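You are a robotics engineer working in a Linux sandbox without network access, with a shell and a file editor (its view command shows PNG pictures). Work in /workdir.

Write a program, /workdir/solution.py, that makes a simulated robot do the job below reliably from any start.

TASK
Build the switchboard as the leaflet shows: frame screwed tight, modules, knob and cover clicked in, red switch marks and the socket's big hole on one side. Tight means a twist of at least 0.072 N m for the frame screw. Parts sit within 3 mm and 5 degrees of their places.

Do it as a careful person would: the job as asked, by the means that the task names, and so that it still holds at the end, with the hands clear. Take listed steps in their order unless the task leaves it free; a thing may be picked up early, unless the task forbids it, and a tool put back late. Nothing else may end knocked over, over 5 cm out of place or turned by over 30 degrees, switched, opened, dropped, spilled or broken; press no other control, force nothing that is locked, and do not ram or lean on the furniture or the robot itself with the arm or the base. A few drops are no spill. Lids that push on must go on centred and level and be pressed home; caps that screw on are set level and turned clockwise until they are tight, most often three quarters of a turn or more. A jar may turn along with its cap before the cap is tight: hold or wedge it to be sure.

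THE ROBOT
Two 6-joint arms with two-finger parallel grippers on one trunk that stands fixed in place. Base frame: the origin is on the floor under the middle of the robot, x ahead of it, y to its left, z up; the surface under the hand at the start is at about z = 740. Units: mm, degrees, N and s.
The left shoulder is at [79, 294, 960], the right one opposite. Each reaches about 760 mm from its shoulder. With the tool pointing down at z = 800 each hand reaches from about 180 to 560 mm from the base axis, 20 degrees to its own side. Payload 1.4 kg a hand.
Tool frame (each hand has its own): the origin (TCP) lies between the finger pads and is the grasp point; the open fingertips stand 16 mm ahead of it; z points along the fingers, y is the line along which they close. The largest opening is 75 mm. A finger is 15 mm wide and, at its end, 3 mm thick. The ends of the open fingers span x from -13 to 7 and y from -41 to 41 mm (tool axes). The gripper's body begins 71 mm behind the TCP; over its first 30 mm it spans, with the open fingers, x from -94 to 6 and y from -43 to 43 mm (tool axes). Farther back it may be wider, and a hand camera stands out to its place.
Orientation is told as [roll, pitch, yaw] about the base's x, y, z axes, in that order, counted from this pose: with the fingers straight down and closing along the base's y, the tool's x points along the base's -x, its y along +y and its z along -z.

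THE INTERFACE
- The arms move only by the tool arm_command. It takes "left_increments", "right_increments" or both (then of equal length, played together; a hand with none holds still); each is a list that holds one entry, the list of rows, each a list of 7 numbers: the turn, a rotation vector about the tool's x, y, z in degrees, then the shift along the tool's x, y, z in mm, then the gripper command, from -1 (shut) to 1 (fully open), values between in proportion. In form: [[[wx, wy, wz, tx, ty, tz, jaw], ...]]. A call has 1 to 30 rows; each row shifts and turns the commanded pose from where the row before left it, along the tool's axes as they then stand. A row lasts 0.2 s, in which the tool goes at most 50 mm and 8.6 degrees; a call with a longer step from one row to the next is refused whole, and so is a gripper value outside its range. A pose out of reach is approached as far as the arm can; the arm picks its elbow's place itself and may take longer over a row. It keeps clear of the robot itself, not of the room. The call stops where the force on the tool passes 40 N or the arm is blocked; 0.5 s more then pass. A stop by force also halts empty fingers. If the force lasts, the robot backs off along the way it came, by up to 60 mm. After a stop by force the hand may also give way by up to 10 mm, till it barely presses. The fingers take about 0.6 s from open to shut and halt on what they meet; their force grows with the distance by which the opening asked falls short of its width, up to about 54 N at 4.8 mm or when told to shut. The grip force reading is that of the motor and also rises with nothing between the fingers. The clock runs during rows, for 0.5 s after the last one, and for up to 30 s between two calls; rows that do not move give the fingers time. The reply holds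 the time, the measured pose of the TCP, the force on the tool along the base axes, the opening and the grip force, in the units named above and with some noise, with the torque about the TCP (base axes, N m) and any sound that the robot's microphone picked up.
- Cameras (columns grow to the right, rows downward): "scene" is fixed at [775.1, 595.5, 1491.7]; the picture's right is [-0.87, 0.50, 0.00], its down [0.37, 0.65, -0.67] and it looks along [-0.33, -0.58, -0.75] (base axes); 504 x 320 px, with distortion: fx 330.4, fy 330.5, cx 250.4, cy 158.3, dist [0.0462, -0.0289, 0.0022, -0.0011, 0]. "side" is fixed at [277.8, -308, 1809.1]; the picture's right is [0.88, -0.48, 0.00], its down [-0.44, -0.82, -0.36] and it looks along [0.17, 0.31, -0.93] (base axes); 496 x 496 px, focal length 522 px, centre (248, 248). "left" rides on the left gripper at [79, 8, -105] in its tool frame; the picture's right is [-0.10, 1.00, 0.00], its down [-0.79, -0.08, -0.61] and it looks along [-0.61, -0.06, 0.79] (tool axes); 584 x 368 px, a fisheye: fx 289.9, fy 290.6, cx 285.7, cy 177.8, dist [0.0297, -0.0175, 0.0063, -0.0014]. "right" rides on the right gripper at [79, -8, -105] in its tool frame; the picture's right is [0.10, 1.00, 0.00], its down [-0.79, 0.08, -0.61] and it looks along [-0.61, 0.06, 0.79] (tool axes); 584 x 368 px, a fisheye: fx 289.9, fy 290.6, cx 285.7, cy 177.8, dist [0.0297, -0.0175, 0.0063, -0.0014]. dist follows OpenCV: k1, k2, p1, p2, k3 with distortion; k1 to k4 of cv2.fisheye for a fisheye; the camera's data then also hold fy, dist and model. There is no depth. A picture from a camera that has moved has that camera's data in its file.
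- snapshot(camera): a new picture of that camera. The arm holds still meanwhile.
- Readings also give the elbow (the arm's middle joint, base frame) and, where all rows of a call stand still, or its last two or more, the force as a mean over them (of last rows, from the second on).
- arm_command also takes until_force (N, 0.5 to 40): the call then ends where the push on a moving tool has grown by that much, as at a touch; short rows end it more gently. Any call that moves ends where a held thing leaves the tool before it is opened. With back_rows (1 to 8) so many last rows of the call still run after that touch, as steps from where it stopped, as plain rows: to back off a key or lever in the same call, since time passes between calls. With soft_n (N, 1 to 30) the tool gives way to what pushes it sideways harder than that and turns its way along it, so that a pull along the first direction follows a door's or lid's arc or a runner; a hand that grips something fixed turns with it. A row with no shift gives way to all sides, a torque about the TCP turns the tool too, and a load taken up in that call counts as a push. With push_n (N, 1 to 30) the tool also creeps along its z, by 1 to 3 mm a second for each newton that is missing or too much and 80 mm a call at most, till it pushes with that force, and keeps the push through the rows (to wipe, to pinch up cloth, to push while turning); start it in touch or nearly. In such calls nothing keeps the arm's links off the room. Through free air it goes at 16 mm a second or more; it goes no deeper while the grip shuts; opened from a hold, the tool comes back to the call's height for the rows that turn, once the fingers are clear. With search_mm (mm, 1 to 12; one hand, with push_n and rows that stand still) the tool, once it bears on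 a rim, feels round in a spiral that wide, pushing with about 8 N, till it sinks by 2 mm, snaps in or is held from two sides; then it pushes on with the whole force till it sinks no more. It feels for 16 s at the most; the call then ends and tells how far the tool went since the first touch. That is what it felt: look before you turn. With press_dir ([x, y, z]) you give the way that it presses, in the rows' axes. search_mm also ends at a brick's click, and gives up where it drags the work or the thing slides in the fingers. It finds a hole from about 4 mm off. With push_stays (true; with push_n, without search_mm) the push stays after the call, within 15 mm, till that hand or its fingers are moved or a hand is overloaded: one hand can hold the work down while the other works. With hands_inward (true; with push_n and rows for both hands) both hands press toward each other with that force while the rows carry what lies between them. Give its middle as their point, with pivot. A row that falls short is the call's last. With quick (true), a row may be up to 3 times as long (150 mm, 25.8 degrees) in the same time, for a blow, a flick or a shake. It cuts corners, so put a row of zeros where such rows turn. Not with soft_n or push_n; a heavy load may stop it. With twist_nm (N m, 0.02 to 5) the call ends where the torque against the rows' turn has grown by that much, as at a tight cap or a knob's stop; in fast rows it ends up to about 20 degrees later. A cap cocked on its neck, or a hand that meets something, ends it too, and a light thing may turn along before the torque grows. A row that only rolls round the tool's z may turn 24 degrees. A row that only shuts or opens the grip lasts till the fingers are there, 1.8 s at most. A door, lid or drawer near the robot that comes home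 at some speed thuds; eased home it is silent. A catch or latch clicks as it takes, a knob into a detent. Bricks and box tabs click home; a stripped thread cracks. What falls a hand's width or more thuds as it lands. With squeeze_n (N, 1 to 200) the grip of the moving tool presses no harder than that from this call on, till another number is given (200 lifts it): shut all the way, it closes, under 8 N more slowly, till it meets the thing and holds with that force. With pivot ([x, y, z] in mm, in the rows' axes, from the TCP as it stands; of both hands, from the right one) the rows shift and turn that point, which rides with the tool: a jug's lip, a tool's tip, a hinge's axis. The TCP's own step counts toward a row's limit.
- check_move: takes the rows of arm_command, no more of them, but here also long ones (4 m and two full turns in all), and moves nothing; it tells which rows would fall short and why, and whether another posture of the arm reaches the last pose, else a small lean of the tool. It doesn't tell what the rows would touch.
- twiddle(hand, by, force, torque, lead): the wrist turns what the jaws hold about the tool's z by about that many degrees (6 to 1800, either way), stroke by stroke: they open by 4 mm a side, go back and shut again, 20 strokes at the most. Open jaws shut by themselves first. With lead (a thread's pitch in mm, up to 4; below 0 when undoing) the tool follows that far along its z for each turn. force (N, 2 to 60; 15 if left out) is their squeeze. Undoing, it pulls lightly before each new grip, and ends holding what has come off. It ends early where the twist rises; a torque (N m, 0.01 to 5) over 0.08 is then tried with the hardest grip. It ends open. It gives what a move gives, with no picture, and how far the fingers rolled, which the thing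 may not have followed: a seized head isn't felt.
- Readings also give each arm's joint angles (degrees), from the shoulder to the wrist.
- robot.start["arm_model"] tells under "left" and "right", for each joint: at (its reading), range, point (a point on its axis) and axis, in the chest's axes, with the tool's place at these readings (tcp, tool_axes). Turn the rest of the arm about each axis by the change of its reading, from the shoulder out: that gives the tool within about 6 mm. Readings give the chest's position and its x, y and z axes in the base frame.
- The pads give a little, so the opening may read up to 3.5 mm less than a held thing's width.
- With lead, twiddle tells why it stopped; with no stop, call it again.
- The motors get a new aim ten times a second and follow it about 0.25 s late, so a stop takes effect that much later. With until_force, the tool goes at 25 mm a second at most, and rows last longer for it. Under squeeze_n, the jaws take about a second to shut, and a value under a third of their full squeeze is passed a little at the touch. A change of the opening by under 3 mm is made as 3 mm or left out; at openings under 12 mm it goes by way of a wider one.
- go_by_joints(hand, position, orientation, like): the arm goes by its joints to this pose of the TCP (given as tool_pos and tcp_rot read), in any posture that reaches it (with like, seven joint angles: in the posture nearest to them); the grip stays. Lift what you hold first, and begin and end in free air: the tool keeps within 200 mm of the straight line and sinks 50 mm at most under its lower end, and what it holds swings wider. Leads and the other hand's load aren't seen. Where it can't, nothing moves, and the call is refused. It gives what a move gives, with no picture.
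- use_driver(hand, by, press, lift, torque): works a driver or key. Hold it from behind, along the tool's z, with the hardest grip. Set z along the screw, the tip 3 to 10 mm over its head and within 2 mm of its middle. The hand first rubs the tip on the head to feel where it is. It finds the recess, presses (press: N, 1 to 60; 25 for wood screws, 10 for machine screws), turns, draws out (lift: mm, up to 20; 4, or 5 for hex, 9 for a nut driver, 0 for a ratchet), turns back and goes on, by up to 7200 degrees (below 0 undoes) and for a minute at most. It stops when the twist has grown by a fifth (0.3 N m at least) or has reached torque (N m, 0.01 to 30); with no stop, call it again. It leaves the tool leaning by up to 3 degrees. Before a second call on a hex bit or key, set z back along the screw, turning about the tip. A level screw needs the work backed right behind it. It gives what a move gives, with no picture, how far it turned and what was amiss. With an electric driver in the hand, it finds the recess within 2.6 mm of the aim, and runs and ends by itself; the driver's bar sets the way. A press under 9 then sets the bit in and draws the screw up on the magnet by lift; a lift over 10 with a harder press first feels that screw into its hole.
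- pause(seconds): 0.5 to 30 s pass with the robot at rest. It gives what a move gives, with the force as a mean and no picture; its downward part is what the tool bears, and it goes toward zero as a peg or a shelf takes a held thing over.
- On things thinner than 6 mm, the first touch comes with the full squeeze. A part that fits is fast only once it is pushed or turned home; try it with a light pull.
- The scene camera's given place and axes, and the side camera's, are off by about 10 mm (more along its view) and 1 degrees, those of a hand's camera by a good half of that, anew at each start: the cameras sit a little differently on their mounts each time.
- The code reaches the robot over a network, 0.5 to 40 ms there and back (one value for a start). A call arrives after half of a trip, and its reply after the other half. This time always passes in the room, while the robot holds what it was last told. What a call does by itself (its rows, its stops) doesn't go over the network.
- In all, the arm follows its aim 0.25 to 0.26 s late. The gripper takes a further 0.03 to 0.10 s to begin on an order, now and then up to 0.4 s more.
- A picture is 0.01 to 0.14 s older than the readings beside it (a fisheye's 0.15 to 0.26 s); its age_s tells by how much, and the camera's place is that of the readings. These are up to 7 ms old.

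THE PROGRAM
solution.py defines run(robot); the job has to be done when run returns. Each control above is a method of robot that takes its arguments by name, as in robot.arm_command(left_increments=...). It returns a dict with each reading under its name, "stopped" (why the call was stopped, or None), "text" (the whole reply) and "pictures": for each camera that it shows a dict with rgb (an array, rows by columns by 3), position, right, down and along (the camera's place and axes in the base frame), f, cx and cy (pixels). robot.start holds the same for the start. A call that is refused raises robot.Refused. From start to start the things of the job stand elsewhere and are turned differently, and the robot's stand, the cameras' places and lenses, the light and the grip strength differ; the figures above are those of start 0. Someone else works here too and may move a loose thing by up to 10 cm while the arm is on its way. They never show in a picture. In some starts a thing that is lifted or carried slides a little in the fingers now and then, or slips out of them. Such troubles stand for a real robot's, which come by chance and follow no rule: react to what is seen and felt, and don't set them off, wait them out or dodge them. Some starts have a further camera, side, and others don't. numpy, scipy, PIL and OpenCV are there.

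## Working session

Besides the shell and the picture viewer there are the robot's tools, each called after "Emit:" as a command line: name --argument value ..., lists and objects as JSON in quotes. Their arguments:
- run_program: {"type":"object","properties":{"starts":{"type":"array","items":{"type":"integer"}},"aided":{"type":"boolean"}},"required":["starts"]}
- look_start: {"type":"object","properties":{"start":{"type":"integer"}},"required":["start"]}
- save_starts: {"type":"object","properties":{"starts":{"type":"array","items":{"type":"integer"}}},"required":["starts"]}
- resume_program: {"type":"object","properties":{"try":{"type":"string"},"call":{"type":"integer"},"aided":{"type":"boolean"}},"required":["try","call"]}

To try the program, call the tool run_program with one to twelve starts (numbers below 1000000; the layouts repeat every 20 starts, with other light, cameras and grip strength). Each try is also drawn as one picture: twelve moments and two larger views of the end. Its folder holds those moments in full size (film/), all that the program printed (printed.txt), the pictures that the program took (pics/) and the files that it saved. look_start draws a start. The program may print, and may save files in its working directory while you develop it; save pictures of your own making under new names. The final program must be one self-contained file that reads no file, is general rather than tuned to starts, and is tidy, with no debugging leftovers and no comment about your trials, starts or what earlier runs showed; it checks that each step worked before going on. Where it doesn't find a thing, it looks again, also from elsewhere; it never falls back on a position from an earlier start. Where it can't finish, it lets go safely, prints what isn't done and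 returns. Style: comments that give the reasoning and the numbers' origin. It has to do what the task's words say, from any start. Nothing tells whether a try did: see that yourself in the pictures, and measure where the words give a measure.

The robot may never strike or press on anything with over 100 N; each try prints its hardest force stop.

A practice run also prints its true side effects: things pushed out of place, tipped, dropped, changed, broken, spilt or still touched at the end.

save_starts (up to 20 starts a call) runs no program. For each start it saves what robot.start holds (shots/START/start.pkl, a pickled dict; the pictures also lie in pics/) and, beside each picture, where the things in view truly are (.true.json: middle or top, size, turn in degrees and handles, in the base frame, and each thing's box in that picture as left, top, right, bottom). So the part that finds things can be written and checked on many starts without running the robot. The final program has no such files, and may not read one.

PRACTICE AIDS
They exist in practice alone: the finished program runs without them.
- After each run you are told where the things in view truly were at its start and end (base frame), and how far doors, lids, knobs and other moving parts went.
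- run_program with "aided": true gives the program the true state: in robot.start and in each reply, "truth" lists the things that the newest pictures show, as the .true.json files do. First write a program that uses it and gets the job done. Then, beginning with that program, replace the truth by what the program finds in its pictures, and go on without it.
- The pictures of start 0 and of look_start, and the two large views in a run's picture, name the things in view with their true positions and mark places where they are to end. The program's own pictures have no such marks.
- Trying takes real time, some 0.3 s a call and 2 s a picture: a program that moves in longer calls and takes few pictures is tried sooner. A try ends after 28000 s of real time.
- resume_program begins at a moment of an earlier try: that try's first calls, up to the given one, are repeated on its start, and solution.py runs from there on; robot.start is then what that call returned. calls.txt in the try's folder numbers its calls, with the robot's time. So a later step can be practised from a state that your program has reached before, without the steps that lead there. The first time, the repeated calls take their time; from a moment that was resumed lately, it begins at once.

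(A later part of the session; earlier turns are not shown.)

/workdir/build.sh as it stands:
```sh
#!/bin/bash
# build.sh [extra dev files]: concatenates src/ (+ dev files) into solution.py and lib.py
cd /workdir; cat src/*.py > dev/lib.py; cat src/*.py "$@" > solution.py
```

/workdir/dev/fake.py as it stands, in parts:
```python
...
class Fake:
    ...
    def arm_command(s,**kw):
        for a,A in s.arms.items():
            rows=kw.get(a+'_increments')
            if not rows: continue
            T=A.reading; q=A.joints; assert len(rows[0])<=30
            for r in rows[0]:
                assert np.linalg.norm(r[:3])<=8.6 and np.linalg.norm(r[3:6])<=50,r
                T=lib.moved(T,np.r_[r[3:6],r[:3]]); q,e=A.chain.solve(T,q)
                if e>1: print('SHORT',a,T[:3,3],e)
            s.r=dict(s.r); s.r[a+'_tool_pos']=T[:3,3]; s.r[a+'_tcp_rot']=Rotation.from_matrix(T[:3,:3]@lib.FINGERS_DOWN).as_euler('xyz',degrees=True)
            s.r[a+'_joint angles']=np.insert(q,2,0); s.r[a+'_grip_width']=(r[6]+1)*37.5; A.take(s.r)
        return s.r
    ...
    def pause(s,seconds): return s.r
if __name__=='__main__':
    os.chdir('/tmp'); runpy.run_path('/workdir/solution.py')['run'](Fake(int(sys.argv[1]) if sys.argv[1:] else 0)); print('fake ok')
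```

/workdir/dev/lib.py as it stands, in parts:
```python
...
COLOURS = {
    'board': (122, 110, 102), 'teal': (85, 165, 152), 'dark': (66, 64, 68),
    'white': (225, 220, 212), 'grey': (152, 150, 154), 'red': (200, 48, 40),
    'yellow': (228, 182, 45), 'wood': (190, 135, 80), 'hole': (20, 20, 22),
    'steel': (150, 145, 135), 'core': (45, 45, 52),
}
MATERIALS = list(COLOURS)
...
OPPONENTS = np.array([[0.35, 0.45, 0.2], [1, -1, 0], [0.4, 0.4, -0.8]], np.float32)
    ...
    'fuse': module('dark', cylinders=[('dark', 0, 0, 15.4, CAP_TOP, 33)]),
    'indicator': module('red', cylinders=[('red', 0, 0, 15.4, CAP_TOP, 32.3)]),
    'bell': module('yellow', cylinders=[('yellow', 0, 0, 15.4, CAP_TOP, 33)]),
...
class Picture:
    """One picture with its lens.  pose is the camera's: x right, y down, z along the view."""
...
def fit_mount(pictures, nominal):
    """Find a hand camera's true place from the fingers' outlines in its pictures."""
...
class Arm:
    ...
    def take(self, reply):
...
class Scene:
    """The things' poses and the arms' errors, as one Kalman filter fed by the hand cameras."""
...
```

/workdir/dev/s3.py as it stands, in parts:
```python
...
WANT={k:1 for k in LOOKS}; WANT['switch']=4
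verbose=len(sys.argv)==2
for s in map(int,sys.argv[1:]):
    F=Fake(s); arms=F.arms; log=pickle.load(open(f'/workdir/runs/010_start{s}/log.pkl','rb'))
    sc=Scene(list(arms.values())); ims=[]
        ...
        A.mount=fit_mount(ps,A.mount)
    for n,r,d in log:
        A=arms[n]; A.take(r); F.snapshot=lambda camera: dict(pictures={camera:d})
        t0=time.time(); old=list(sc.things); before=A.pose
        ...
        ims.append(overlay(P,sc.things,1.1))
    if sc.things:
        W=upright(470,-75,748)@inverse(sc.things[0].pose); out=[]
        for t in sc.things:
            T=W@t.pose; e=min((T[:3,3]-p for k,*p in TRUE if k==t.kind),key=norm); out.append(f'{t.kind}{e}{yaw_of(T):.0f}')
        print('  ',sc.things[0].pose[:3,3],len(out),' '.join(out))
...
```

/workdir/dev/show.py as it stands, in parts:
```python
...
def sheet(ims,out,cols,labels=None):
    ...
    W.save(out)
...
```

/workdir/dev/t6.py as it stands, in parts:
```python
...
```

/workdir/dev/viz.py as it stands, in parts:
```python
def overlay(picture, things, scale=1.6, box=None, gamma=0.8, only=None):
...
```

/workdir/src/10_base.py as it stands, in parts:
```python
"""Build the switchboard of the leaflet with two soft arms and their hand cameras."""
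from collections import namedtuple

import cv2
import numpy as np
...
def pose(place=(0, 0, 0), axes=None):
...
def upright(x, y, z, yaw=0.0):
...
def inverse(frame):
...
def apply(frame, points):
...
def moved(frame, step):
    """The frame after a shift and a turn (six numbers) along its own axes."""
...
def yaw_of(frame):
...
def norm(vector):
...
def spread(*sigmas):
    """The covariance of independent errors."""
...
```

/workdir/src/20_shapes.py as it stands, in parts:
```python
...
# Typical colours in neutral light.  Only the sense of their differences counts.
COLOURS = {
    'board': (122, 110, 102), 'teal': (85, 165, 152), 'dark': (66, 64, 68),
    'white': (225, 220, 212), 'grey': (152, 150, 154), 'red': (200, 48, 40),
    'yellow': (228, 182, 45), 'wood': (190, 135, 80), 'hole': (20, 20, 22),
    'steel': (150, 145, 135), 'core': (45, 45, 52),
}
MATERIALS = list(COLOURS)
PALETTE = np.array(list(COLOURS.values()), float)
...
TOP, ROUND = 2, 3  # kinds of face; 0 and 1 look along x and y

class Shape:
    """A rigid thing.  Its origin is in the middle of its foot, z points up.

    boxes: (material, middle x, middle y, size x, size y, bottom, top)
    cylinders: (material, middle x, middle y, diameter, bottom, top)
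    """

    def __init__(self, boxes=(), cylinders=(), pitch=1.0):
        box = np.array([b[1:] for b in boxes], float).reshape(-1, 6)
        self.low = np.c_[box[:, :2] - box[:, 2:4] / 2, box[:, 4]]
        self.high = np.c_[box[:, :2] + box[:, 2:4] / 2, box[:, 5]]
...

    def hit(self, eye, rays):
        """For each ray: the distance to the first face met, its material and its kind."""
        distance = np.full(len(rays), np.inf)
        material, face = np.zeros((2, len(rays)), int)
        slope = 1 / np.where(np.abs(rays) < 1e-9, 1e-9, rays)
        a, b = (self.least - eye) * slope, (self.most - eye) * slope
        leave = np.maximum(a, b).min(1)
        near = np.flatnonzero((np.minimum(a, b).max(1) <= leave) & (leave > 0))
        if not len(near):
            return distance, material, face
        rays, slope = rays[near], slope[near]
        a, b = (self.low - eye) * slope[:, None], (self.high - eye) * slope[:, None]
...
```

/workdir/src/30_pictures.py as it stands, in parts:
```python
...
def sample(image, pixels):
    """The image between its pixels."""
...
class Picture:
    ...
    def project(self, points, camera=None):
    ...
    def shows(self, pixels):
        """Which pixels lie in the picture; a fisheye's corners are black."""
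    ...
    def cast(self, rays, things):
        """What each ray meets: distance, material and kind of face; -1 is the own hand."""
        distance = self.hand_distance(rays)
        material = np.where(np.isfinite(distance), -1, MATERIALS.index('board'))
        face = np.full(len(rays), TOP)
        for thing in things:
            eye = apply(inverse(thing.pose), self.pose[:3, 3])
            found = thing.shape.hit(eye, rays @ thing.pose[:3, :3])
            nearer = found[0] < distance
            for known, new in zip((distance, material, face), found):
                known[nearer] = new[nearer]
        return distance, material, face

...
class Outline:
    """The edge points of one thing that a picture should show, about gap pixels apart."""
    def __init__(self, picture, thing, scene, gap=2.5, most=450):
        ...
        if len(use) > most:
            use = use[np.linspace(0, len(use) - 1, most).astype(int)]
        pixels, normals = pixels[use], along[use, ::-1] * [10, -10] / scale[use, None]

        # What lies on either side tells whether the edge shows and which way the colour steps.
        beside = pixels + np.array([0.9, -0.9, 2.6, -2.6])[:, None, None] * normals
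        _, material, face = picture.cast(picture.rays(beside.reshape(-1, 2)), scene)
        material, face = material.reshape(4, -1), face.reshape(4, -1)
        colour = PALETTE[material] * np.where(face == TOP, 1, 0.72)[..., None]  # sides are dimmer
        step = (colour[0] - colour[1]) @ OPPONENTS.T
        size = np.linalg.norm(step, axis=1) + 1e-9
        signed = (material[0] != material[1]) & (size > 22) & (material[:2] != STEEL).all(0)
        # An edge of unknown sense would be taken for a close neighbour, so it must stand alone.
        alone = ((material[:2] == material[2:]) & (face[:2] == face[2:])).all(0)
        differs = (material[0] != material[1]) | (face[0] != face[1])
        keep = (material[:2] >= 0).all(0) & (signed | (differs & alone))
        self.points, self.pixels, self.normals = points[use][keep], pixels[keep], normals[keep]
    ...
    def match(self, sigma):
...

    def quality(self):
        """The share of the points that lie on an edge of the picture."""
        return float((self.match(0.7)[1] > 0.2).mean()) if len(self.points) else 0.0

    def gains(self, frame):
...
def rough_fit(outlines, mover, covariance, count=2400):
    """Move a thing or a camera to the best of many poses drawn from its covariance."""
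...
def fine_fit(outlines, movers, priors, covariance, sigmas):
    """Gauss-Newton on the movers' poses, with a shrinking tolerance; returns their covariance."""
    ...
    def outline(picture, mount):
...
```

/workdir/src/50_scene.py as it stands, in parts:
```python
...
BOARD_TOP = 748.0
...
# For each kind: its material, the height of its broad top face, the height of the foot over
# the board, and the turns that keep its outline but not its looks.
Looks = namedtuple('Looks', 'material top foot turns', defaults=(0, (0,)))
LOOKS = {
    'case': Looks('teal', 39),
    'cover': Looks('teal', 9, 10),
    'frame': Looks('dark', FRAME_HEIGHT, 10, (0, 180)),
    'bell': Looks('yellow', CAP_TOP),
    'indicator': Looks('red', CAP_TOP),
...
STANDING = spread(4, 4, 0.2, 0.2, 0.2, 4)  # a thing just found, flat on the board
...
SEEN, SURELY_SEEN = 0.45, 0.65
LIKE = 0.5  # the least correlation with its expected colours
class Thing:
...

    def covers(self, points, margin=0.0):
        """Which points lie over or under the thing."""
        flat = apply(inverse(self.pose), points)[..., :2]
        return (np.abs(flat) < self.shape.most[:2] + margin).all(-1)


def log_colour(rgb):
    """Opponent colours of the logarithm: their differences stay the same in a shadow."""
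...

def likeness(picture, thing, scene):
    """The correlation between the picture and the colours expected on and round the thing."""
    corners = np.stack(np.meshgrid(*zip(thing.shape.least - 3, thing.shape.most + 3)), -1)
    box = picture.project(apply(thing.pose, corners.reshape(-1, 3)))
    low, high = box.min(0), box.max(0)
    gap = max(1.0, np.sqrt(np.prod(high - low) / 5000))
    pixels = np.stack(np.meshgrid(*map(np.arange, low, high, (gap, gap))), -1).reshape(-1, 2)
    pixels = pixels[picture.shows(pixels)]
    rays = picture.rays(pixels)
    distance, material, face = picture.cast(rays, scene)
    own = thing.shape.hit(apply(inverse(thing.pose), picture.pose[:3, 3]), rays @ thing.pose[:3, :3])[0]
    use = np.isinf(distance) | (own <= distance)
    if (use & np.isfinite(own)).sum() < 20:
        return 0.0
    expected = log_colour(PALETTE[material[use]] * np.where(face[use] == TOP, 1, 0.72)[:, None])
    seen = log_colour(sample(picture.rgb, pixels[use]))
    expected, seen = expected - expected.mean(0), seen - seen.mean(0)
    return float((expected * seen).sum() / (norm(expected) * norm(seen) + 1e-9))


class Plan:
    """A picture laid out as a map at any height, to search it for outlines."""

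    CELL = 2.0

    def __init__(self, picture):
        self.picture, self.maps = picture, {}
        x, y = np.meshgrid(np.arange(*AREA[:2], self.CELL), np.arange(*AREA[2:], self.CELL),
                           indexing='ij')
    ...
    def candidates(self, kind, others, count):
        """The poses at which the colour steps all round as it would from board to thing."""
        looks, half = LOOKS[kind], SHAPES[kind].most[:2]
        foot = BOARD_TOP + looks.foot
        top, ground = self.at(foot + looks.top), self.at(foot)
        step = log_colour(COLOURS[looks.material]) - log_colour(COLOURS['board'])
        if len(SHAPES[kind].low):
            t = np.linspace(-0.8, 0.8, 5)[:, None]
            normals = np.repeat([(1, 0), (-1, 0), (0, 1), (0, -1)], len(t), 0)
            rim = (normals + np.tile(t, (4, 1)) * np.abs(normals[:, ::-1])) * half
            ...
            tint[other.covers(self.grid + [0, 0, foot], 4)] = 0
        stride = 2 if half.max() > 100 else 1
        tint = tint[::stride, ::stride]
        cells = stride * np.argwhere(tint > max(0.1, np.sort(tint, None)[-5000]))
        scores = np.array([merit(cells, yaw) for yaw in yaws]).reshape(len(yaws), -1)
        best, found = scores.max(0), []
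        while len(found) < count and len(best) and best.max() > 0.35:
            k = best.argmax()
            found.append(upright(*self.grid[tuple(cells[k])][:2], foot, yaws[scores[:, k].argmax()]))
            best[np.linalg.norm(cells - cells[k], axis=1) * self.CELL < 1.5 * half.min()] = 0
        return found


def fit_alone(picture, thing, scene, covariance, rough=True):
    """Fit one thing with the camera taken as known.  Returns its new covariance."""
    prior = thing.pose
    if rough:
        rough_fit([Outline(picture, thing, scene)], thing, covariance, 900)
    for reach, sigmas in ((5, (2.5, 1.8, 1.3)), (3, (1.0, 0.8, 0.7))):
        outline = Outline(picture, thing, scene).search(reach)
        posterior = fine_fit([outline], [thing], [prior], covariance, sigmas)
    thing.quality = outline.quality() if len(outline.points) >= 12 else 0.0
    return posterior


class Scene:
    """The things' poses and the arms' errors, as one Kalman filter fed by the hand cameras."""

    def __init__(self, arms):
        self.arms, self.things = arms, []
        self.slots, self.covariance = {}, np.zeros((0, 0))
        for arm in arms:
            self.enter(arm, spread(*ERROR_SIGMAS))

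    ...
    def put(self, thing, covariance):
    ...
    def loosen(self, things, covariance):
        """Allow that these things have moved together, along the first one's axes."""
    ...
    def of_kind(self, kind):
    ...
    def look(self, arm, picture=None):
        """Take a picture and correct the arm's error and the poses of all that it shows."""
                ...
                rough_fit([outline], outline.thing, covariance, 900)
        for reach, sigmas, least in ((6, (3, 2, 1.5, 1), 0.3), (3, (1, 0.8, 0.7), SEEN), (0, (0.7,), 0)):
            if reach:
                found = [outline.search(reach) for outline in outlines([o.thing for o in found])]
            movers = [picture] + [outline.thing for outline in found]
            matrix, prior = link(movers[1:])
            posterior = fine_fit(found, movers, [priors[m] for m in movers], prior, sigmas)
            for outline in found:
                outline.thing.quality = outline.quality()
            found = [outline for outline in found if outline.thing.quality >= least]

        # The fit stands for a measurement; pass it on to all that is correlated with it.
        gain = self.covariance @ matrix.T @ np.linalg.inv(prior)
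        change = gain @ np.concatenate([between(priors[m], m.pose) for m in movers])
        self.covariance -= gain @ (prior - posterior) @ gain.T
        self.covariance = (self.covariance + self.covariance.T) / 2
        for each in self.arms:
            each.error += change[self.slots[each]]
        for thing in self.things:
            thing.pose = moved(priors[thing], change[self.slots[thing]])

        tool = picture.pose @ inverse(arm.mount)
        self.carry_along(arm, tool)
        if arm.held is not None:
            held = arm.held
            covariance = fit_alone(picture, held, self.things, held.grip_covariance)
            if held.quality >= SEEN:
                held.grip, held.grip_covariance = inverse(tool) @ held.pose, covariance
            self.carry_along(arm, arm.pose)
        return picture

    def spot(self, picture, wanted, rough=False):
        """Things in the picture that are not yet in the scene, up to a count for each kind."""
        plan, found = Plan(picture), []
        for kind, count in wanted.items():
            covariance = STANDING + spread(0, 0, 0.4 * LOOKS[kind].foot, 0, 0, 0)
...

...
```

```bash
cd /workdir; python3 - <<'E'
p='src/50_scene.py'; s=open(p).read()
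a=s.index("    def spot(self, picture")
s=s[:a]+'''    def spot(self, pictures, wanted, rough=False):
        """Things in the pictures that are not yet in the scene, up to a count for each kind."""
        plans, found = [Plan(picture) for picture in pictures], []
        for kind, count in wanted.items():
            covariance = STANDING + spread(0, 0, 0.2 * LOOKS[kind].foot, 0, 0, 0)
            if rough:  # the camera's own error shows as a raised or tilted thing
                covariance = spread(10, 10, 15, 3, 3, 3)
            guesses, tried = [(*guess, plan.picture) for plan in plans
                              for guess in plan.candidates(kind, self.things, count + 2)], []
            for _, guess, picture in sorted(guesses, key=lambda entry: -entry[0]):
                if len(tried) == count + 2 or any(norm((guess - t)[:3, 3]) < 12 for t in tried):
                    continue
                tried.append(guess)
                for yaw, shift in product(LOOKS[kind].turns, LOOKS[kind].shifts):
                    thing = Thing(kind, moved(guess, (0, shift, 0, 0, 0, yaw)))
                    scene = self.things + [thing]
                    rough_fit([Outline(picture, thing, scene)], thing, covariance, 900)
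                    fit_alone(pictures, thing, scene, covariance)
                    like = likeness(pictures, thing, scene)
                    if thing.quality >= SURELY_SEEN and like >= LIKE:
                        found.append((thing.quality + like, thing))
        spotted = []
        for _, thing in sorted(found, key=lambda entry: -entry[0]):
            if (sum(other.kind == thing.kind for other in spotted) < wanted[thing.kind]
                    and not any(other.covers(thing.pose[:3, 3]) or thing.covers(other.pose[:3, 3])
                                for other in spotted)):
                spotted.append(thing)
        return spotted

    def missing(self, wanted):
        counts = {kind: count - len(self.of_kind(kind)) for kind, count in wanted.items()}
        return {kind: count for kind, count in counts.items() if count > 0}

    def search(self, pictures, wanted):
        """Add those of the wanted things, a count for each kind, that the pictures show."""
        for thing in self.spot(pictures, self.missing(wanted)) if self.missing(wanted) else ():
            self.put(thing, spread(3, 3, 0.2 + 0.15 * LOOKS[thing.kind].foot, 0.2, 0.2, 2))

    def search_case(self, arm, picture):
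        """The case comes first, as the cameras are located by it.  It lies between rails."""
        for case in self.spot([picture], {'case': 1}, rough=True):
            flat = upright(*case.pose[:2, 3], BOARD_TOP, yaw_of(case.pose))
            picture.pose, case.pose = flat @ inverse(case.pose) @ picture.pose, flat
            self.put(case, spread(0.1, 0.1, 0.1, 0.02, 0.02, 0.02))
            self.put(Thing('rails', flat), spread(1, 1, 0.1, 0.1, 0.1, 0.3))
            self.loosen(self.things, spread(20, 20, 0, 0, 0, 4))
            self.look(arm, picture)


'''
a=s.index("def fit_alone"); b=s.index("class Scene")
s=s[:a]+'''def fit_alone(pictures, thing, scene, covariance, prior=None):
    """Fit one thing with the cameras taken as known.  Returns its new covariance."""
    prior = thing.pose if prior is None else prior
    for reach, sigmas in ((5, (2.5, 1.8, 1.3)), (3, (1.0, 0.8, 0.7))):
        outlines = [Outline(picture, thing, scene).search(reach) for picture in pictures]
        posterior = fine_fit(outlines, [thing], [prior], covariance, sigmas)
    matched = np.concatenate([outline.matched() for outline in outlines])
    thing.quality = float(matched.mean()) if len(matched) >= 12 else 0.0
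    return posterior


'''+s[b:]
s=s.replace("""            covariance = fit_alone(picture, held, self.things, held.grip_covariance)
""","""            prior = held.pose
            rough_fit([Outline(picture, held, self.things)], held, held.grip_covariance, 900)
            covariance = fit_alone([picture], held, self.things, held.grip_covariance, prior)
""")
s=s.replace("outline.thing.quality = outline.quality()","outline.thing.quality = float(outline.matched().mean())")
a=s.index("def likeness"); b=s.index("class Plan")
s=s[:a]+'''def likeness(pictures, thing, scene):
    """The correlation between the pictures and the colours expected on and round the thing."""
    corners = np.array(list(product(*zip(thing.shape.least - 3, thing.shape.most + 3))))
    sums = np.zeros(3)
    for picture in pictures:
        box = picture.project(apply(thing.pose, corners))
        low, high = np.clip([box.min(0), box.max(0)], 0, picture.size)
        gap = max(1.0, np.sqrt(np.prod(high - low) / 5000))
        pixels = np.stack(np.meshgrid(*map(np.arange, low, high, (gap, gap))), -1).reshape(-1, 2)
        pixels = pixels[picture.shows(pixels)]
        rays = picture.rays(pixels)
        distance, material, face = picture.cast(rays, scene)
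        own = thing.hit(picture.pose[:3, 3], rays)[0]
        use = np.isinf(distance) | (own <= distance)
        if (use & np.isfinite(own)).sum() >= 20:
            expected = log_colour(shaded(material[use], face[use]))
            seen = log_colour(sample(picture.rgb, pixels[use]))
            expected, seen = expected - expected.mean(0), seen - seen.mean(0)
            sums += gap ** 2 * np.array([(expected * seen).sum(), norm(expected) ** 2, norm(seen) ** 2])
    return float(sums[0] / np.sqrt(sums[1] * sums[2] + 1e-9))


'''+s[b:]
s=s.replace('''    def covers(self, points''','''    def hit(self, eye, rays):
        return self.shape.hit(apply(inverse(self.pose), eye), rays @ self.pose[:3, :3])

    def covers(self, points''')
s=s.replace("""            found.append(upright(*self.grid[tuple(cells[k])][:2], foot, yaws[scores[:, k].argmax()]))""","""            x, y, _ = self.grid[tuple(cells[k])]
            found.append((best[k], upright(x, y, foot, yaws[scores[:, k].argmax()])))""")
s=s.replace('"""The poses at which the colour steps all round as it would from board to thing."""','"""Merit and pose of places where the colour steps all round as from board to thing."""')
s=s.replace("""# the board, and the turns that keep its outline but not its looks.
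Looks = namedtuple('Looks', 'material top foot turns', defaults=(0, (0,)))""","""# the board, and the turns and the shifts along y after which most of its edges still fit.
Looks = namedtuple('Looks', 'material top foot turns shifts', defaults=(0, (0,), (0,)))""")
s=s.replace("Looks('teal', 9, 10),","Looks('teal', 9, 10, (0,), (0, -28, 28)),").replace("10, (0, 180)),","10, (0, 180), (0, -25, 25)),")
open(p,'w').write(s)

p='src/30_pictures.py'; s=open(p).read()
s=s.replace("""            eye = apply(inverse(thing.pose), self.pose[:3, 3])
            found = thing.shape.hit(eye, rays @ thing.pose[:3, :3])
""","""            found = thing.hit(self.pose[:3, 3], rays)
""")
s=s.replace("colour = PALETTE[material] * np.where(face == TOP, 1, 0.72)[..., None]  # sides are dimmer","colour = shaded(material, face)")
s=s.replace('''    def quality(self):
        """The share of the points that lie on an edge of the picture."""
        return float((self.match(0.7)[1] > 0.2).mean()) if len(self.points) else 0.0
''','''    def matched(self):
        """Which points lie on an edge of the picture."""
        return self.match(0.7)[1] > 0.2
''')
open(p,'w').write(s)
p='src/20_shapes.py'; s=open(p).read()
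s=s.replace('''

class Shape:''','''

def shaded(material, face):
    """The expected colours; the light comes from above, so sides are dimmer."""
    return PALETTE[material] * np.where(face == TOP, 1, 0.72)[..., None]


class Shape:''')
open(p,'w').write(s)
p='src/10_base.py'; s=open(p).read()
s=s.replace("from collections import namedtuple\n","from collections import namedtuple\nfrom itertools import product\n")
open(p,'w').write(s)
p='dev/s3.py'; s=open(p).read()
a=s.index("    for n,r,d in log:\n        A=arms"); b=s.index("    if sc.things:")
s=s[:a]+'''    Ps=[]; t0=time.time()
    for n,r,d in log:
        A=arms[n]; A.take(r); F.snapshot=lambda camera: dict(pictures={camera:d})
        P=A.picture(); Ps.append(P)
        if sc.things: sc.look(A,P)
        else: sc.search_case(A,P)
        sc.search([P],SMALL); sc.look(A,P)
    t1=time.time(); sc.search(Ps,WANT)
    print(s,'%.0f %.0f s'%(t1-t0,time.time()-t1),' '.join(f'{t.kind}:{t.quality:.2f}/{likeness(Ps,t,sc.things):.2f}' for t in sc.things[-2:]))
    ims=[overlay(P,sc.things,1.1) for P in Ps]
'''+s[b:]
s=s.replace("verbose=","SMALL={k:v for k,v in WANT.items() if k not in('frame','cover')}\nverbose=")
s=s.replace("out.append(f'{t.kind}{e}{yaw_of(T):.0f}')","out.append(f'{t.kind}{e}{yaw_of(T):.0f}' if norm(e)>1.7 or t.kind in('frame','cover') else '')")
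open(p,'w').write(s)
E
./build.sh dev/t6.py; cd dev; export OMP_NUM_THREADS=1; (python3 s3.py 0 2 5 >/tmp/a.txt 2>&1 &  python3 s3.py 10 13 17 > /tmp/b.txt 2>&1; wait); cat /tmp/a.txt /tmp/b.txt
```

```text
0 10 32 s switch:0.99/0.79 cover:0.77/0.59
   [473.2 -78.1 748. ] 14              cover[ 0.1  0.2 -1.2]0
2 11 33 s frame:0.80/0.64 cover:0.72/0.55
   [471.8 -79.6 748. ] 15              frame[ 0.4 -0.1 -0.9]0 cover[ 0.3 -0.1 -1.6]-0
5 11 30 s frame:0.84/0.66 cover:0.76/0.55
   [469.9 -78.4 748. ] 15              frame[ 0.6 -0.2 -0.9]0 cover[ 0.6 -0.  -1.1]0
10 11 33 s frame:0.82/0.63 cover:0.69/0.55
   [466.4 -77.1 748. ] 15              frame[ 0.4 -0.1 -0.8]-0 cover[-0.1 -0.4 -1.4]-0
13 10 30 s frame:0.85/0.67 cover:0.73/0.55
   [465.5 -75.1 748. ] 15              frame[ 0.5  0.2 -0.6]0 cover[ 0.4  0.3 -0.7]0
17 10 32 s frame:0.84/0.68 cover:0.73/0.55
   [464.2 -73.4 748. ] 15              frame[ 0.6 -0.1 -0.9]0 cover[ 0.1  0.1 -0.9]0
```

```bash
cd /workdir/dev; cat show.py; cat > s4.py <<'E'
# localise all survey pictures against the TRUE layout; keeps them in /tmp/loc.pkl
from fake import *
from lib import *
TRUE=[('case',470,-75,748),('rails',470,-75,748),('frame',575,-75,758),('cover',680,-75,758),('fuse',460,145,748),('bell',460,205,748),('indicator',460,265,748),
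 ('switch',550,145,748),('switch',550,205,748),('switch',550,265,748),('switch',640,205,748),('dimmer',460,-310,748),('socket',460,-395,748),('knob',545,-310,748),('block',625,-325,748)]
def true_things(): return [Thing(k,upright(x,y,z)) for k,x,y,z in TRUE]
if __name__=='__main__':
  out={}
  for s in (0,2,5,10,13,17):
    F=Fake(s); arms=F.arms; log=pickle.load(open(f'/workdir/runs/010_start{s}/log.pkl','rb'))
    sc=Scene(list(arms.values()))
    for t in true_things(): sc.put(t,spread(.1,.1,.1,.02,.02,.02))
    for a,A in arms.items():
        ps=[]
        for n,r,d in [(a,F.start,F.start['pictures'][a])]+[l for l in log if l[0]==a][:2]:
            P=Picture(d); P.width=r[a+'_grip_width']; ps.append(P)
        A.mount=fit_mount(ps,A.mount)
    out[s]=[]
    for n,r,d in log:
        A=arms[n]; A.take(r); F.snapshot=lambda camera: dict(pictures={camera:d})
        P=sc.look(A); out[s].append(P)
    print(s,[round(np.mean([t.quality for t in sc.things if t.quality>0]),2)])
  pickle.dump(out,open('/workdir/dev/loc.pkl','wb'))
E
python3 s4.py; cat > z2.py <<'E'
from s4 import *
exec(open('viz.py').read()); from show import sheet
L=pickle.load(open('loc.pkl','rb')); T=true_things()
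for s in L: print(s,[ '%.2f'%likeness(L[s],t,T) for t in T[:4]])
ims=[overlay(L[10][3],T,3.2,(350,60,584,220)),overlay(L[10][7],T,3.2,(0,70,234,230)),overlay(L[0][1],T,3.2,(230,130,520,270))]
ims+=[overlay(L[10][3],T,3.2,(350,60,584,220),only=T[-1:]),overlay(L[10][7],T,3.2,(0,70,234,230),only=T[-1:]),overlay(L[0][1],T,3.2,(230,130,520,270),only=T[-1:])]
sheet([ims[i] for i in (0,3,1,4,2,5)],'/workdir/m.png',2)
E
python3 z2.py
```

```text
import sys,pickle
from PIL import Image, ImageDraw
def sheet(ims,out,cols,labels=None):
    w=max(i.size[0] for i in ims);h=max(i.size[1] for i in ims)
    W=Image.new('RGB',(w*cols,h*((len(ims)+cols-1)//cols)))
    for k,i in enumerate(ims):
        if labels: ImageDraw.Draw(i).text((3,3),str(labels[k]),fill=(255,0,0))
        W.paste(i,((k%cols)*w,(k//cols)*h))
    W.save(out)
if __name__=='__main__':
    log=pickle.load(open(sys.argv[1],'rb'))
    sc=float(sys.argv[2]); cols=int(sys.argv[3]); ids=[int(x) for x in sys.argv[4:]]
    ims=[Image.fromarray(log[i]['pic']['rgb']).rotate(180) for i in ids]
    sheet([i.resize((int(i.size[0]*sc),int(i.size[1]*sc)),Image.LANCZOS) for i in ims],'/workdir/m.png',cols,ids)
0 [np.float64(0.96)]
2 [np.float64(0.91)]
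5 [np.float64(0.93)]
10 [np.float64(0.93)]
13 [np.float64(0.94)]
17 [np.float64(0.94)]
0 ['0.71', '0.32', '0.67', '0.59']
2 ['0.67', '0.22', '0.63', '0.55']
5 ['0.70', '0.26', '0.66', '0.55']
10 ['0.66', '0.19', '0.63', '0.55']
13 ['0.69', '0.31', '0.67', '0.55']
17 ['0.71', '0.28', '0.67', '0.55']
```

View /workdir/m.png

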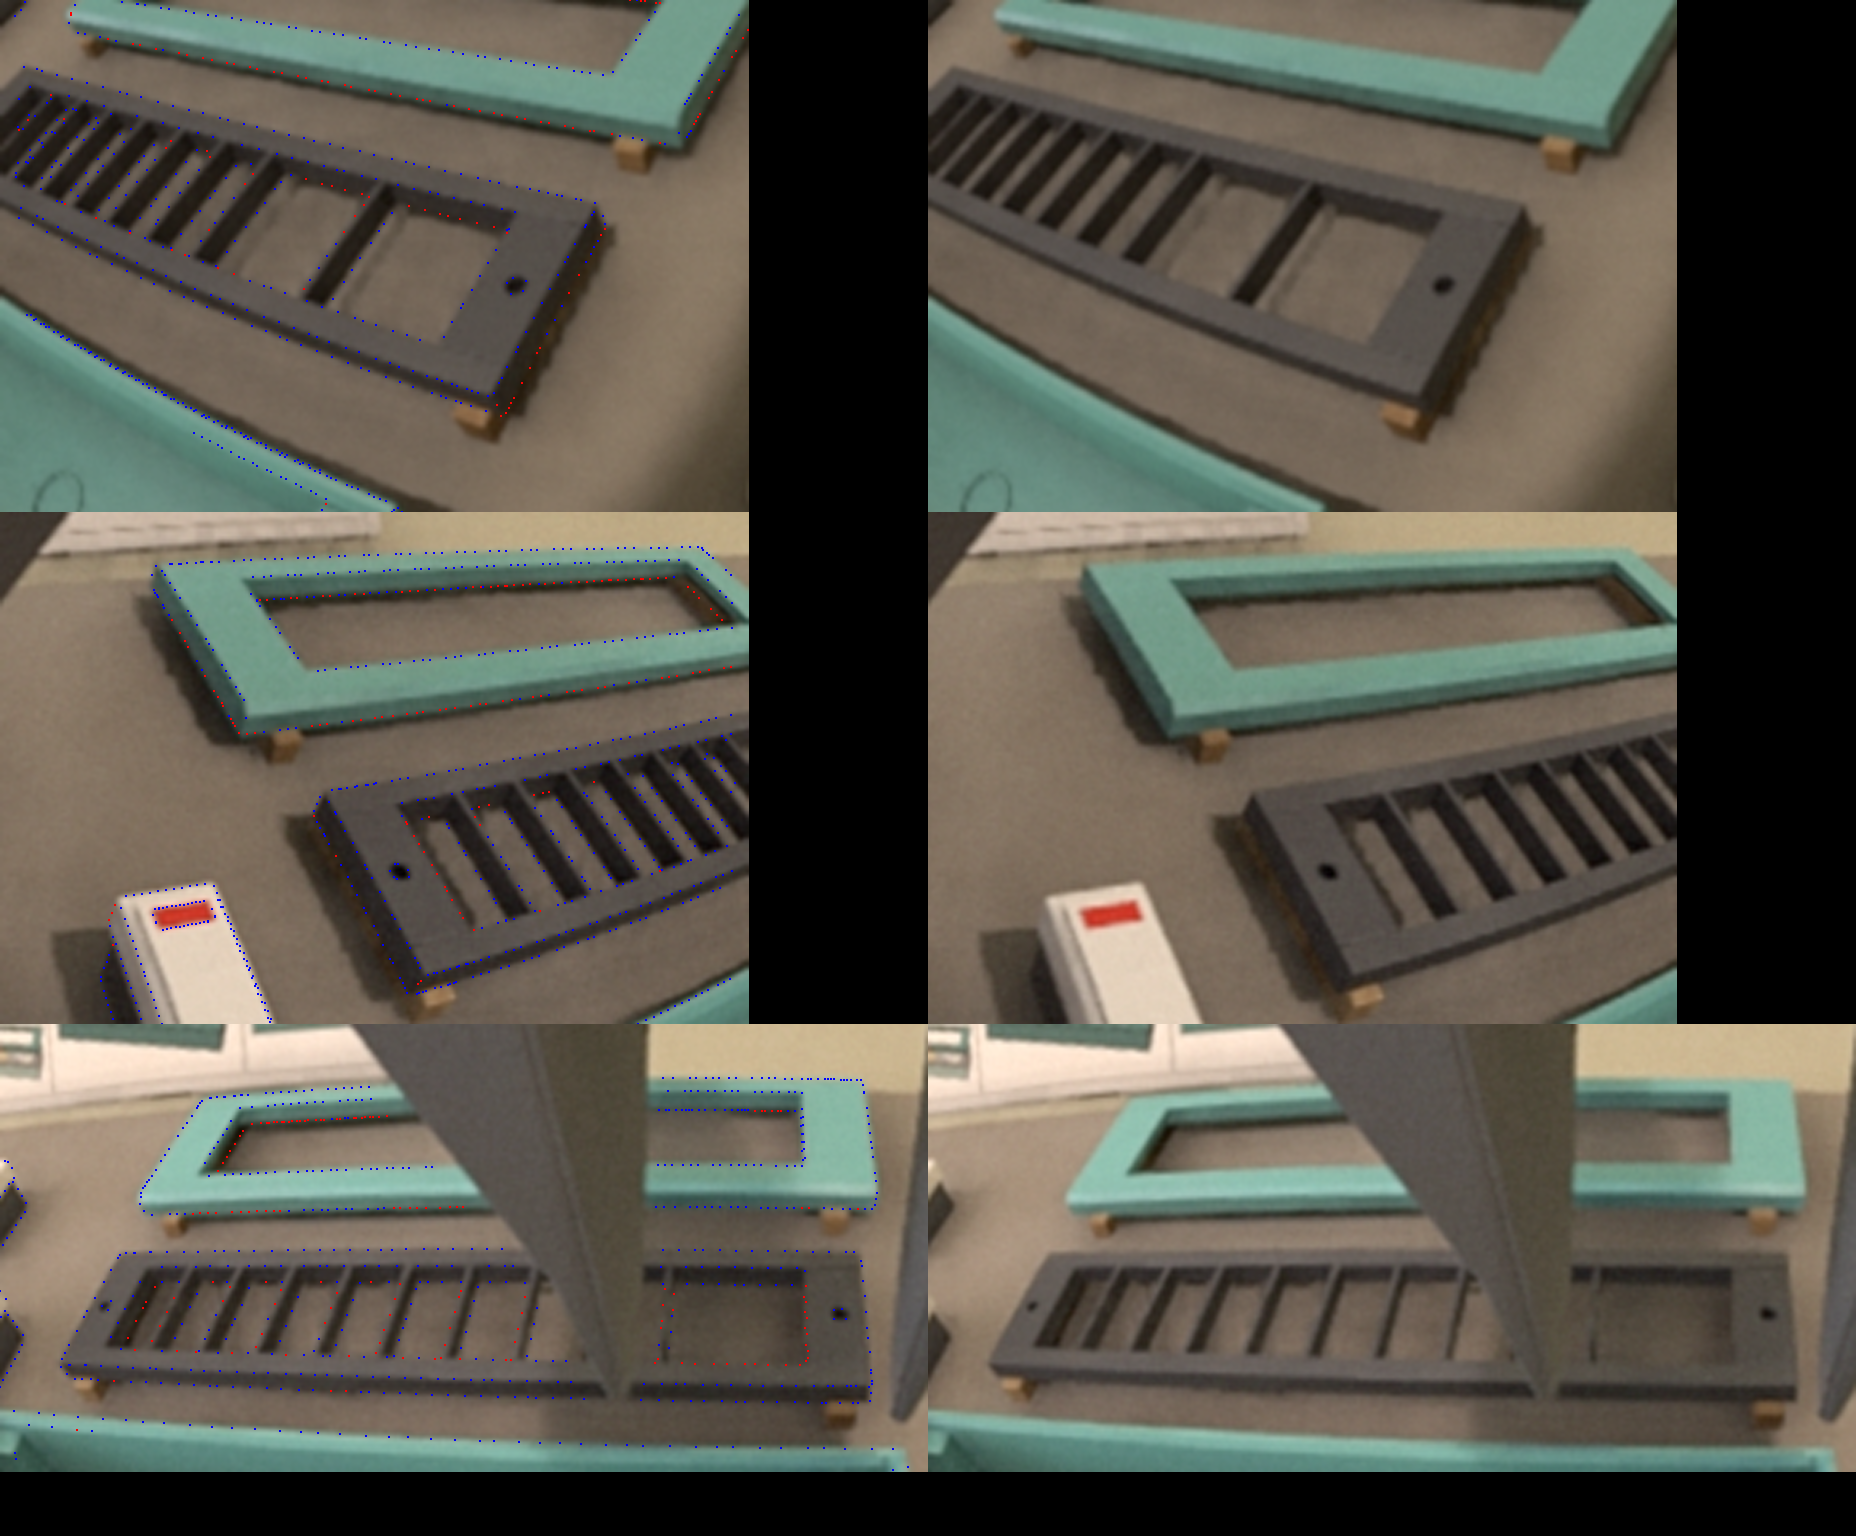

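```bash
cd /workdir/dev; cat > z3.py <<'E'
from s4 import *
np.set_printoptions(precision=2,suppress=True,linewidth=200)
L=pickle.load(open('loc.pkl','rb')); T=true_things()
for s in (0,10):
  for kind in ('frame','cover'):
    oth=[t for t in T if t.kind not in('frame','cover')]
    print(s,kind,' | '.join(' '.join('%.2f(%d,%d,%d)'%(m,g[0,3],g[1,3],yaw_of(g)) for m,g in Plan(P).candidates(kind,oth,3)) for P in L[s]))
E
python3 z3.py
```

```text
0 frame 0.87(570,-76,0) 0.67(546,-368,74) 0.63(566,60,0) | 0.94(570,-68,0) 0.67(554,32,-88) 0.64(566,-20,0) | 0.83(570,-72,0) 0.73(566,-24,0) 0.63(566,52,0) | 0.68(570,-84,0) 0.64(570,-180,0) 0.58(574,-24,-2) | 0.75(570,-252,1) 0.66(570,-308,50) 0.61(582,96,72) | 0.78(570,-76,0) 0.67(554,-180,88) 0.60(570,-308,50) | 0.81(570,-72,0) 0.73(570,-152,0) 0.73(566,36,0) | 0.69(570,-60,0) 0.66(562,96,1) 0.63(566,36,1)
0 cover 0.46(674,-64,2) 0.39(674,-124,-3) 0.37(562,-48,-87) | 0.37(682,-216,13) 0.36(610,-24,-90) 0.36(482,108,-5) | 0.58(674,-64,-1) 0.43(734,-60,23) 0.39(414,-84,24) | 0.65(674,-80,0) 0.39(674,-164,0) | 0.38(478,-252,1) 0.37(674,20,3) 0.36(670,88,3) | 0.61(674,-72,0) 0.38(410,-64,-25) 0.37(674,-164,1) | 0.61(674,-84,2) 0.38(410,-60,-32) 0.38(398,428,20) | 0.64(674,-68,0) 0.39(678,-184,3) 0.37(678,24,-1)
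10 frame 0.83(570,-80,0) 0.66(554,-8,-88) 0.66(534,120,-3) | 0.70(562,124,1) 0.63(570,-16,0) 0.62(554,-184,89) | 0.74(570,-88,0) 0.69(554,-268,77) 0.65(562,48,3) | 0.78(570,-84,0) 0.68(570,-196,0) 0.66(570,-16,0) | 0.70(570,-256,1) 0.68(574,-312,48) 0.62(566,48,3) | 0.72(570,-152,0) 0.70(566,-64,0) 0.65(570,-300,50) | 0.75(570,-68,0) 0.70(570,36,1) 0.69(570,-152,0) | 0.69(558,96,9) 0.67(570,36,3) 0.67(574,-60,0)
10 cover 0.43(674,-92,-1) 0.43(678,-28,-1) 0.37(738,-32,1) | 0.37(674,-156,-3) 0.36(610,44,-84) 0.36(474,100,1) | 0.39(478,100,-1) 0.37(410,-84,27) 0.36(614,-4,-90) | 0.72(678,-76,0) 0.39(738,-60,23) 0.38(674,-148,0) | 0.38(674,24,3) 0.38(478,-252,1) 0.37(670,88,3) | 0.49(666,-88,5) 0.36(610,-120,-90) | 0.58(674,-84,1) 0.38(674,-160,0) 0.38(678,-232,3) | 0.65(674,-68,0) 0.39(674,24,0) 0.39(678,-164,3)
```

```bash
cd /workdir/dev; cat > z4.py <<'E'
from s4 import *
np.set_printoptions(precision=2,suppress=True,linewidth=200)
L=pickle.load(open('loc.pkl','rb')); T=true_things()
import collections
R=collections.defaultdict(list)
for s in L:
  for P in L[s]:
    px=np.stack(np.meshgrid(np.arange(0,584,2.),np.arange(0,368,2.)),-1).reshape(-1,2); px=px[P.shows(px)]
    rays=P.rays(px); d,m,f=P.cast(rays,T); g=P.pose[:3,3]+rays*((748-P.pose[2,3])/rays[:,2])[:,None]
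    board=np.isinf(d)&(abs(g[:,0]-570)<160)&(abs(g[:,1]+75)<370)&(rays[:,2]<0)
    c=np.log(sample(P.rgb,px)+12.); b=np.median(c[board],0); R['board',2].append(b)
    for k,name in enumerate(MATERIALS):
        for face in (0,1,2,3):
            u=(m==k)&(f==face)&np.isfinite(d)
            if u.sum()>15: R[name,face].append(np.median(c[u],0)-b)
base=np.log(np.array(COLOURS['board'])+12.)
for k in sorted(R):
    v=np.array(R[k]); print(k,len(v),(np.exp(v.mean(0)+(base if k[0]!='board' else 0))-12).round(),COLOURS[k[0]],(v@OPPONENTS.T).std(0))
P=L[0][1]
for yaw,shift in product((0,180),(0,-25,25)):
    t=Thing('frame',moved(upright(570,-68,758),(0,shift,0,0,0,yaw))); sc=[x for x in T if x.kind not in('frame','cover')]+[t]; C=STANDING+spread(0,0,2,0,0,0)
    rough_fit([Outline(P,t,sc)],t,C,900); a=t.pose[:3,3].copy(); fit_alone(L[0],t,sc,C); print(yaw,shift,a,t.pose[:3,3],t.quality,likeness(L[0],t,sc))
E
python3 z4.py
```

```text
('board', 2) 48 [90. 80. 66.] (122, 110, 102) [0.12 0.03 0.03]
('core', 0) 41 [58. 50. 46.] (45, 45, 52) [0.15 0.03 0.04]
('core', 1) 42 [41. 36. 34.] (45, 45, 52) [0.14 0.03 0.05]
('dark', 0) 48 [42. 38. 38.] (66, 64, 68) [0.14 0.02 0.02]
('dark', 1) 48 [33. 29. 28.] (66, 64, 68) [0.14 0.02 0.05]
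('dark', 2) 48 [76. 72. 74.] (66, 64, 68) [0.15 0.01 0.02]
('grey', 0) 18 [112. 106. 106.] (152, 150, 154) [0.12 0.02 0.03]
('grey', 1) 18 [82. 80. 85.] (152, 150, 154) [0.14 0.02 0.05]
('grey', 2) 24 [146. 141. 141.] (152, 150, 154) [0.2  0.01 0.04]
('hole', 2) 20 [61. 63. 59.] (20, 20, 22) [0.17 0.14 0.08]
('red', 0) 9 [157.  64.  57.] (200, 48, 40) [0.06 0.04 0.02]
('red', 1) 23 [111.  29.  22.] (200, 48, 40) [0.16 0.17 0.09]
('red', 2) 32 [219.  60.  50.] (200, 48, 40) [0.16 0.19 0.09]
('teal', 0) 48 [ 73. 114. 110.] (85, 165, 152) [0.11 0.03 0.03]
('teal', 1) 48 [54. 81. 78.] (85, 165, 152) [0.13 0.1  0.09]
('teal', 2) 48 [102. 154. 152.] (85, 165, 152) [0.12 0.02 0.02]
('teal', 3) 30 [46. 81. 81.] (85, 165, 152) [0.14 0.02 0.02]
('white', 0) 42 [171. 158. 152.] (225, 220, 212) [0.14 0.01 0.02]
('white', 1) 42 [136. 124. 114.] (225, 220, 212) [0.22 0.02 0.04]
('white', 2) 48 [250. 235. 227.] (225, 220, 212) [0.19 0.02 0.03]
('white', 3) 36 [103.  95.  86.] (225, 220, 212) [0.24 0.03 0.07]
('wood', 0) 42 [106.  83.  60.] (190, 135, 80) [0.2  0.02 0.05]
('wood', 1) 23 [75. 56. 37.] (190, 135, 80) [0.19 0.04 0.09]
('wood', 2) 46 [138. 108.  77.] (190, 135, 80) [0.22 0.02 0.04]
('yellow', 0) 17 [182. 139.  58.] (228, 182, 45) [0.1  0.02 0.06]
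('yellow', 1) 23 [142. 103.  28.] (228, 182, 45) [0.12 0.02 0.13]
('yellow', 2) 28 [267. 205.  59.] (228, 182, 45) [0.07 0.01 0.04]
0 0 [573.06 -73.82 754.91] [575.18 -75.08 757.69] 0.8411492734478203 0.6595885985033634
0 -25 [ 571.09 -100.97  758.72] [ 573.41 -100.07  757.44] 0.4163934426229508 0.4708602988969304
0 25 [569.38 -49.49 755.97] [567.11 -50.33 757.32] 0.4662295081967213 0.3659655141302227
180 0 [572.65 -73.77 755.32] [575.09 -75.11 757.79] 0.7814439725579876 0.5807291094359084
180 -25 [ 570.3  -101.2   759.33] [ 572.88 -100.01  757.5 ] 0.4036047634373994 0.45123777542092236
180 25 [571.44 -50.51 757.02] [571.42 -50.47 757.41] 0.4235294117647059 0.4742449671560517
```

```bash
cd /workdir; python3 - <<'E'
p='src/20_shapes.py'; s=open(p).read()
a=s.index("COLOURS = {"); b=s.index("MATERIALS =")
s=s[:a]+'''COLOURS = {
    'board': (122, 110, 102), 'teal': (102, 160, 155), 'dark': (72, 68, 70),
    'white': (245, 232, 225), 'grey': (150, 145, 145), 'red': (219, 60, 50),
    'yellow': (255, 200, 58), 'wood': (175, 132, 88), 'hole': (25, 25, 25),
    'steel': (150, 145, 135), 'core': (75, 68, 66),
}
'''+s[b:]
s=s.replace("np.where(face == TOP, 1, 0.72)","np.where(face == TOP, 1, 0.6)")
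open(p,'w').write(s)
E
./build.sh dev/t6.py; cd dev; export OMP_NUM_THREADS=1; sed -e 's/^from lib import \*/from lib import *\nimport lib\n_l=lib.likeness\ndef lk(p,t,s):\n    r=_l(p,t,s)\n    if len(p)>1 and t.quality>0.5: print(t.kind,t.pose[:3,3],"%.0f %.2f %.2f"%(yaw_of(t.pose),t.quality,r))\n    return r\nlib.likeness=lk/' s3.py > s3d.py;  (python3 s3d.py 0 >/tmp/a.txt 2>&1 &  python3 s3d.py 10 > /tmp/b.txt 2>&1; wait); cat /tmp/a.txt /tmp/b.txt
```

```text
cover [683.8 -62.4 757.3] 4 0.66 0.62
cover [673.5 -48.1 764. ] 4 0.51 0.53
cover [684.1 -62.3 757.2] 4 0.66 0.62
cover [689.9 -75.2 753.4] 5 0.56 0.50
frame [580.1 -70.1 757.2] 4 0.84 0.70
frame [580.  -70.1 757.3] -176 0.79 0.62
frame [575.9 -70.4 757.2] 6 0.53 0.61
0 10 34 s frame:0.84/0.71 cover:0.66/0.62
   [474.6 -77.4 748. ] 15              frame[ 0.8 -0.3 -0.8]0 cover[ 0.1 -0.1 -0.8]-0
cover [677.4 -94.2 757. ] -5 0.64 0.54
cover [676.8 -94.6 757.3] -5 0.62 0.54
cover [676.8 -88.3 757.7] -6 0.55 0.51
frame [565.7 -84.8 757.3] -4 0.52 0.47
frame [ 566.2 -160.   757.5] -5 0.54 0.38
frame [ 564.6 -184.9  757.2] -5 0.53 0.32
frame [ 568.2 -135.1  757.6] -5 0.60 0.45
frame [ 568.9 -134.8  757.6] 175 0.57 0.37
frame [573.2 -85.4 757.4] -5 0.82 0.65
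frame [570.3 -85.1 757.4] -6 0.53 0.60
frame [575.3 -60.7 757.2] -5 0.65 0.50
frame [573.1 -85.4 757.5] 175 0.77 0.56
frame [ 571.2 -110.2  757.3] 175 0.64 0.45
frame [575.4 -60.7 757.2] 175 0.65 0.51
10 11 34 s switch:0.96/0.78 frame:0.82/0.65
   [468.3 -76.7 748. ] 14              frame[ 0.2 -0.3 -0.6]-0
```

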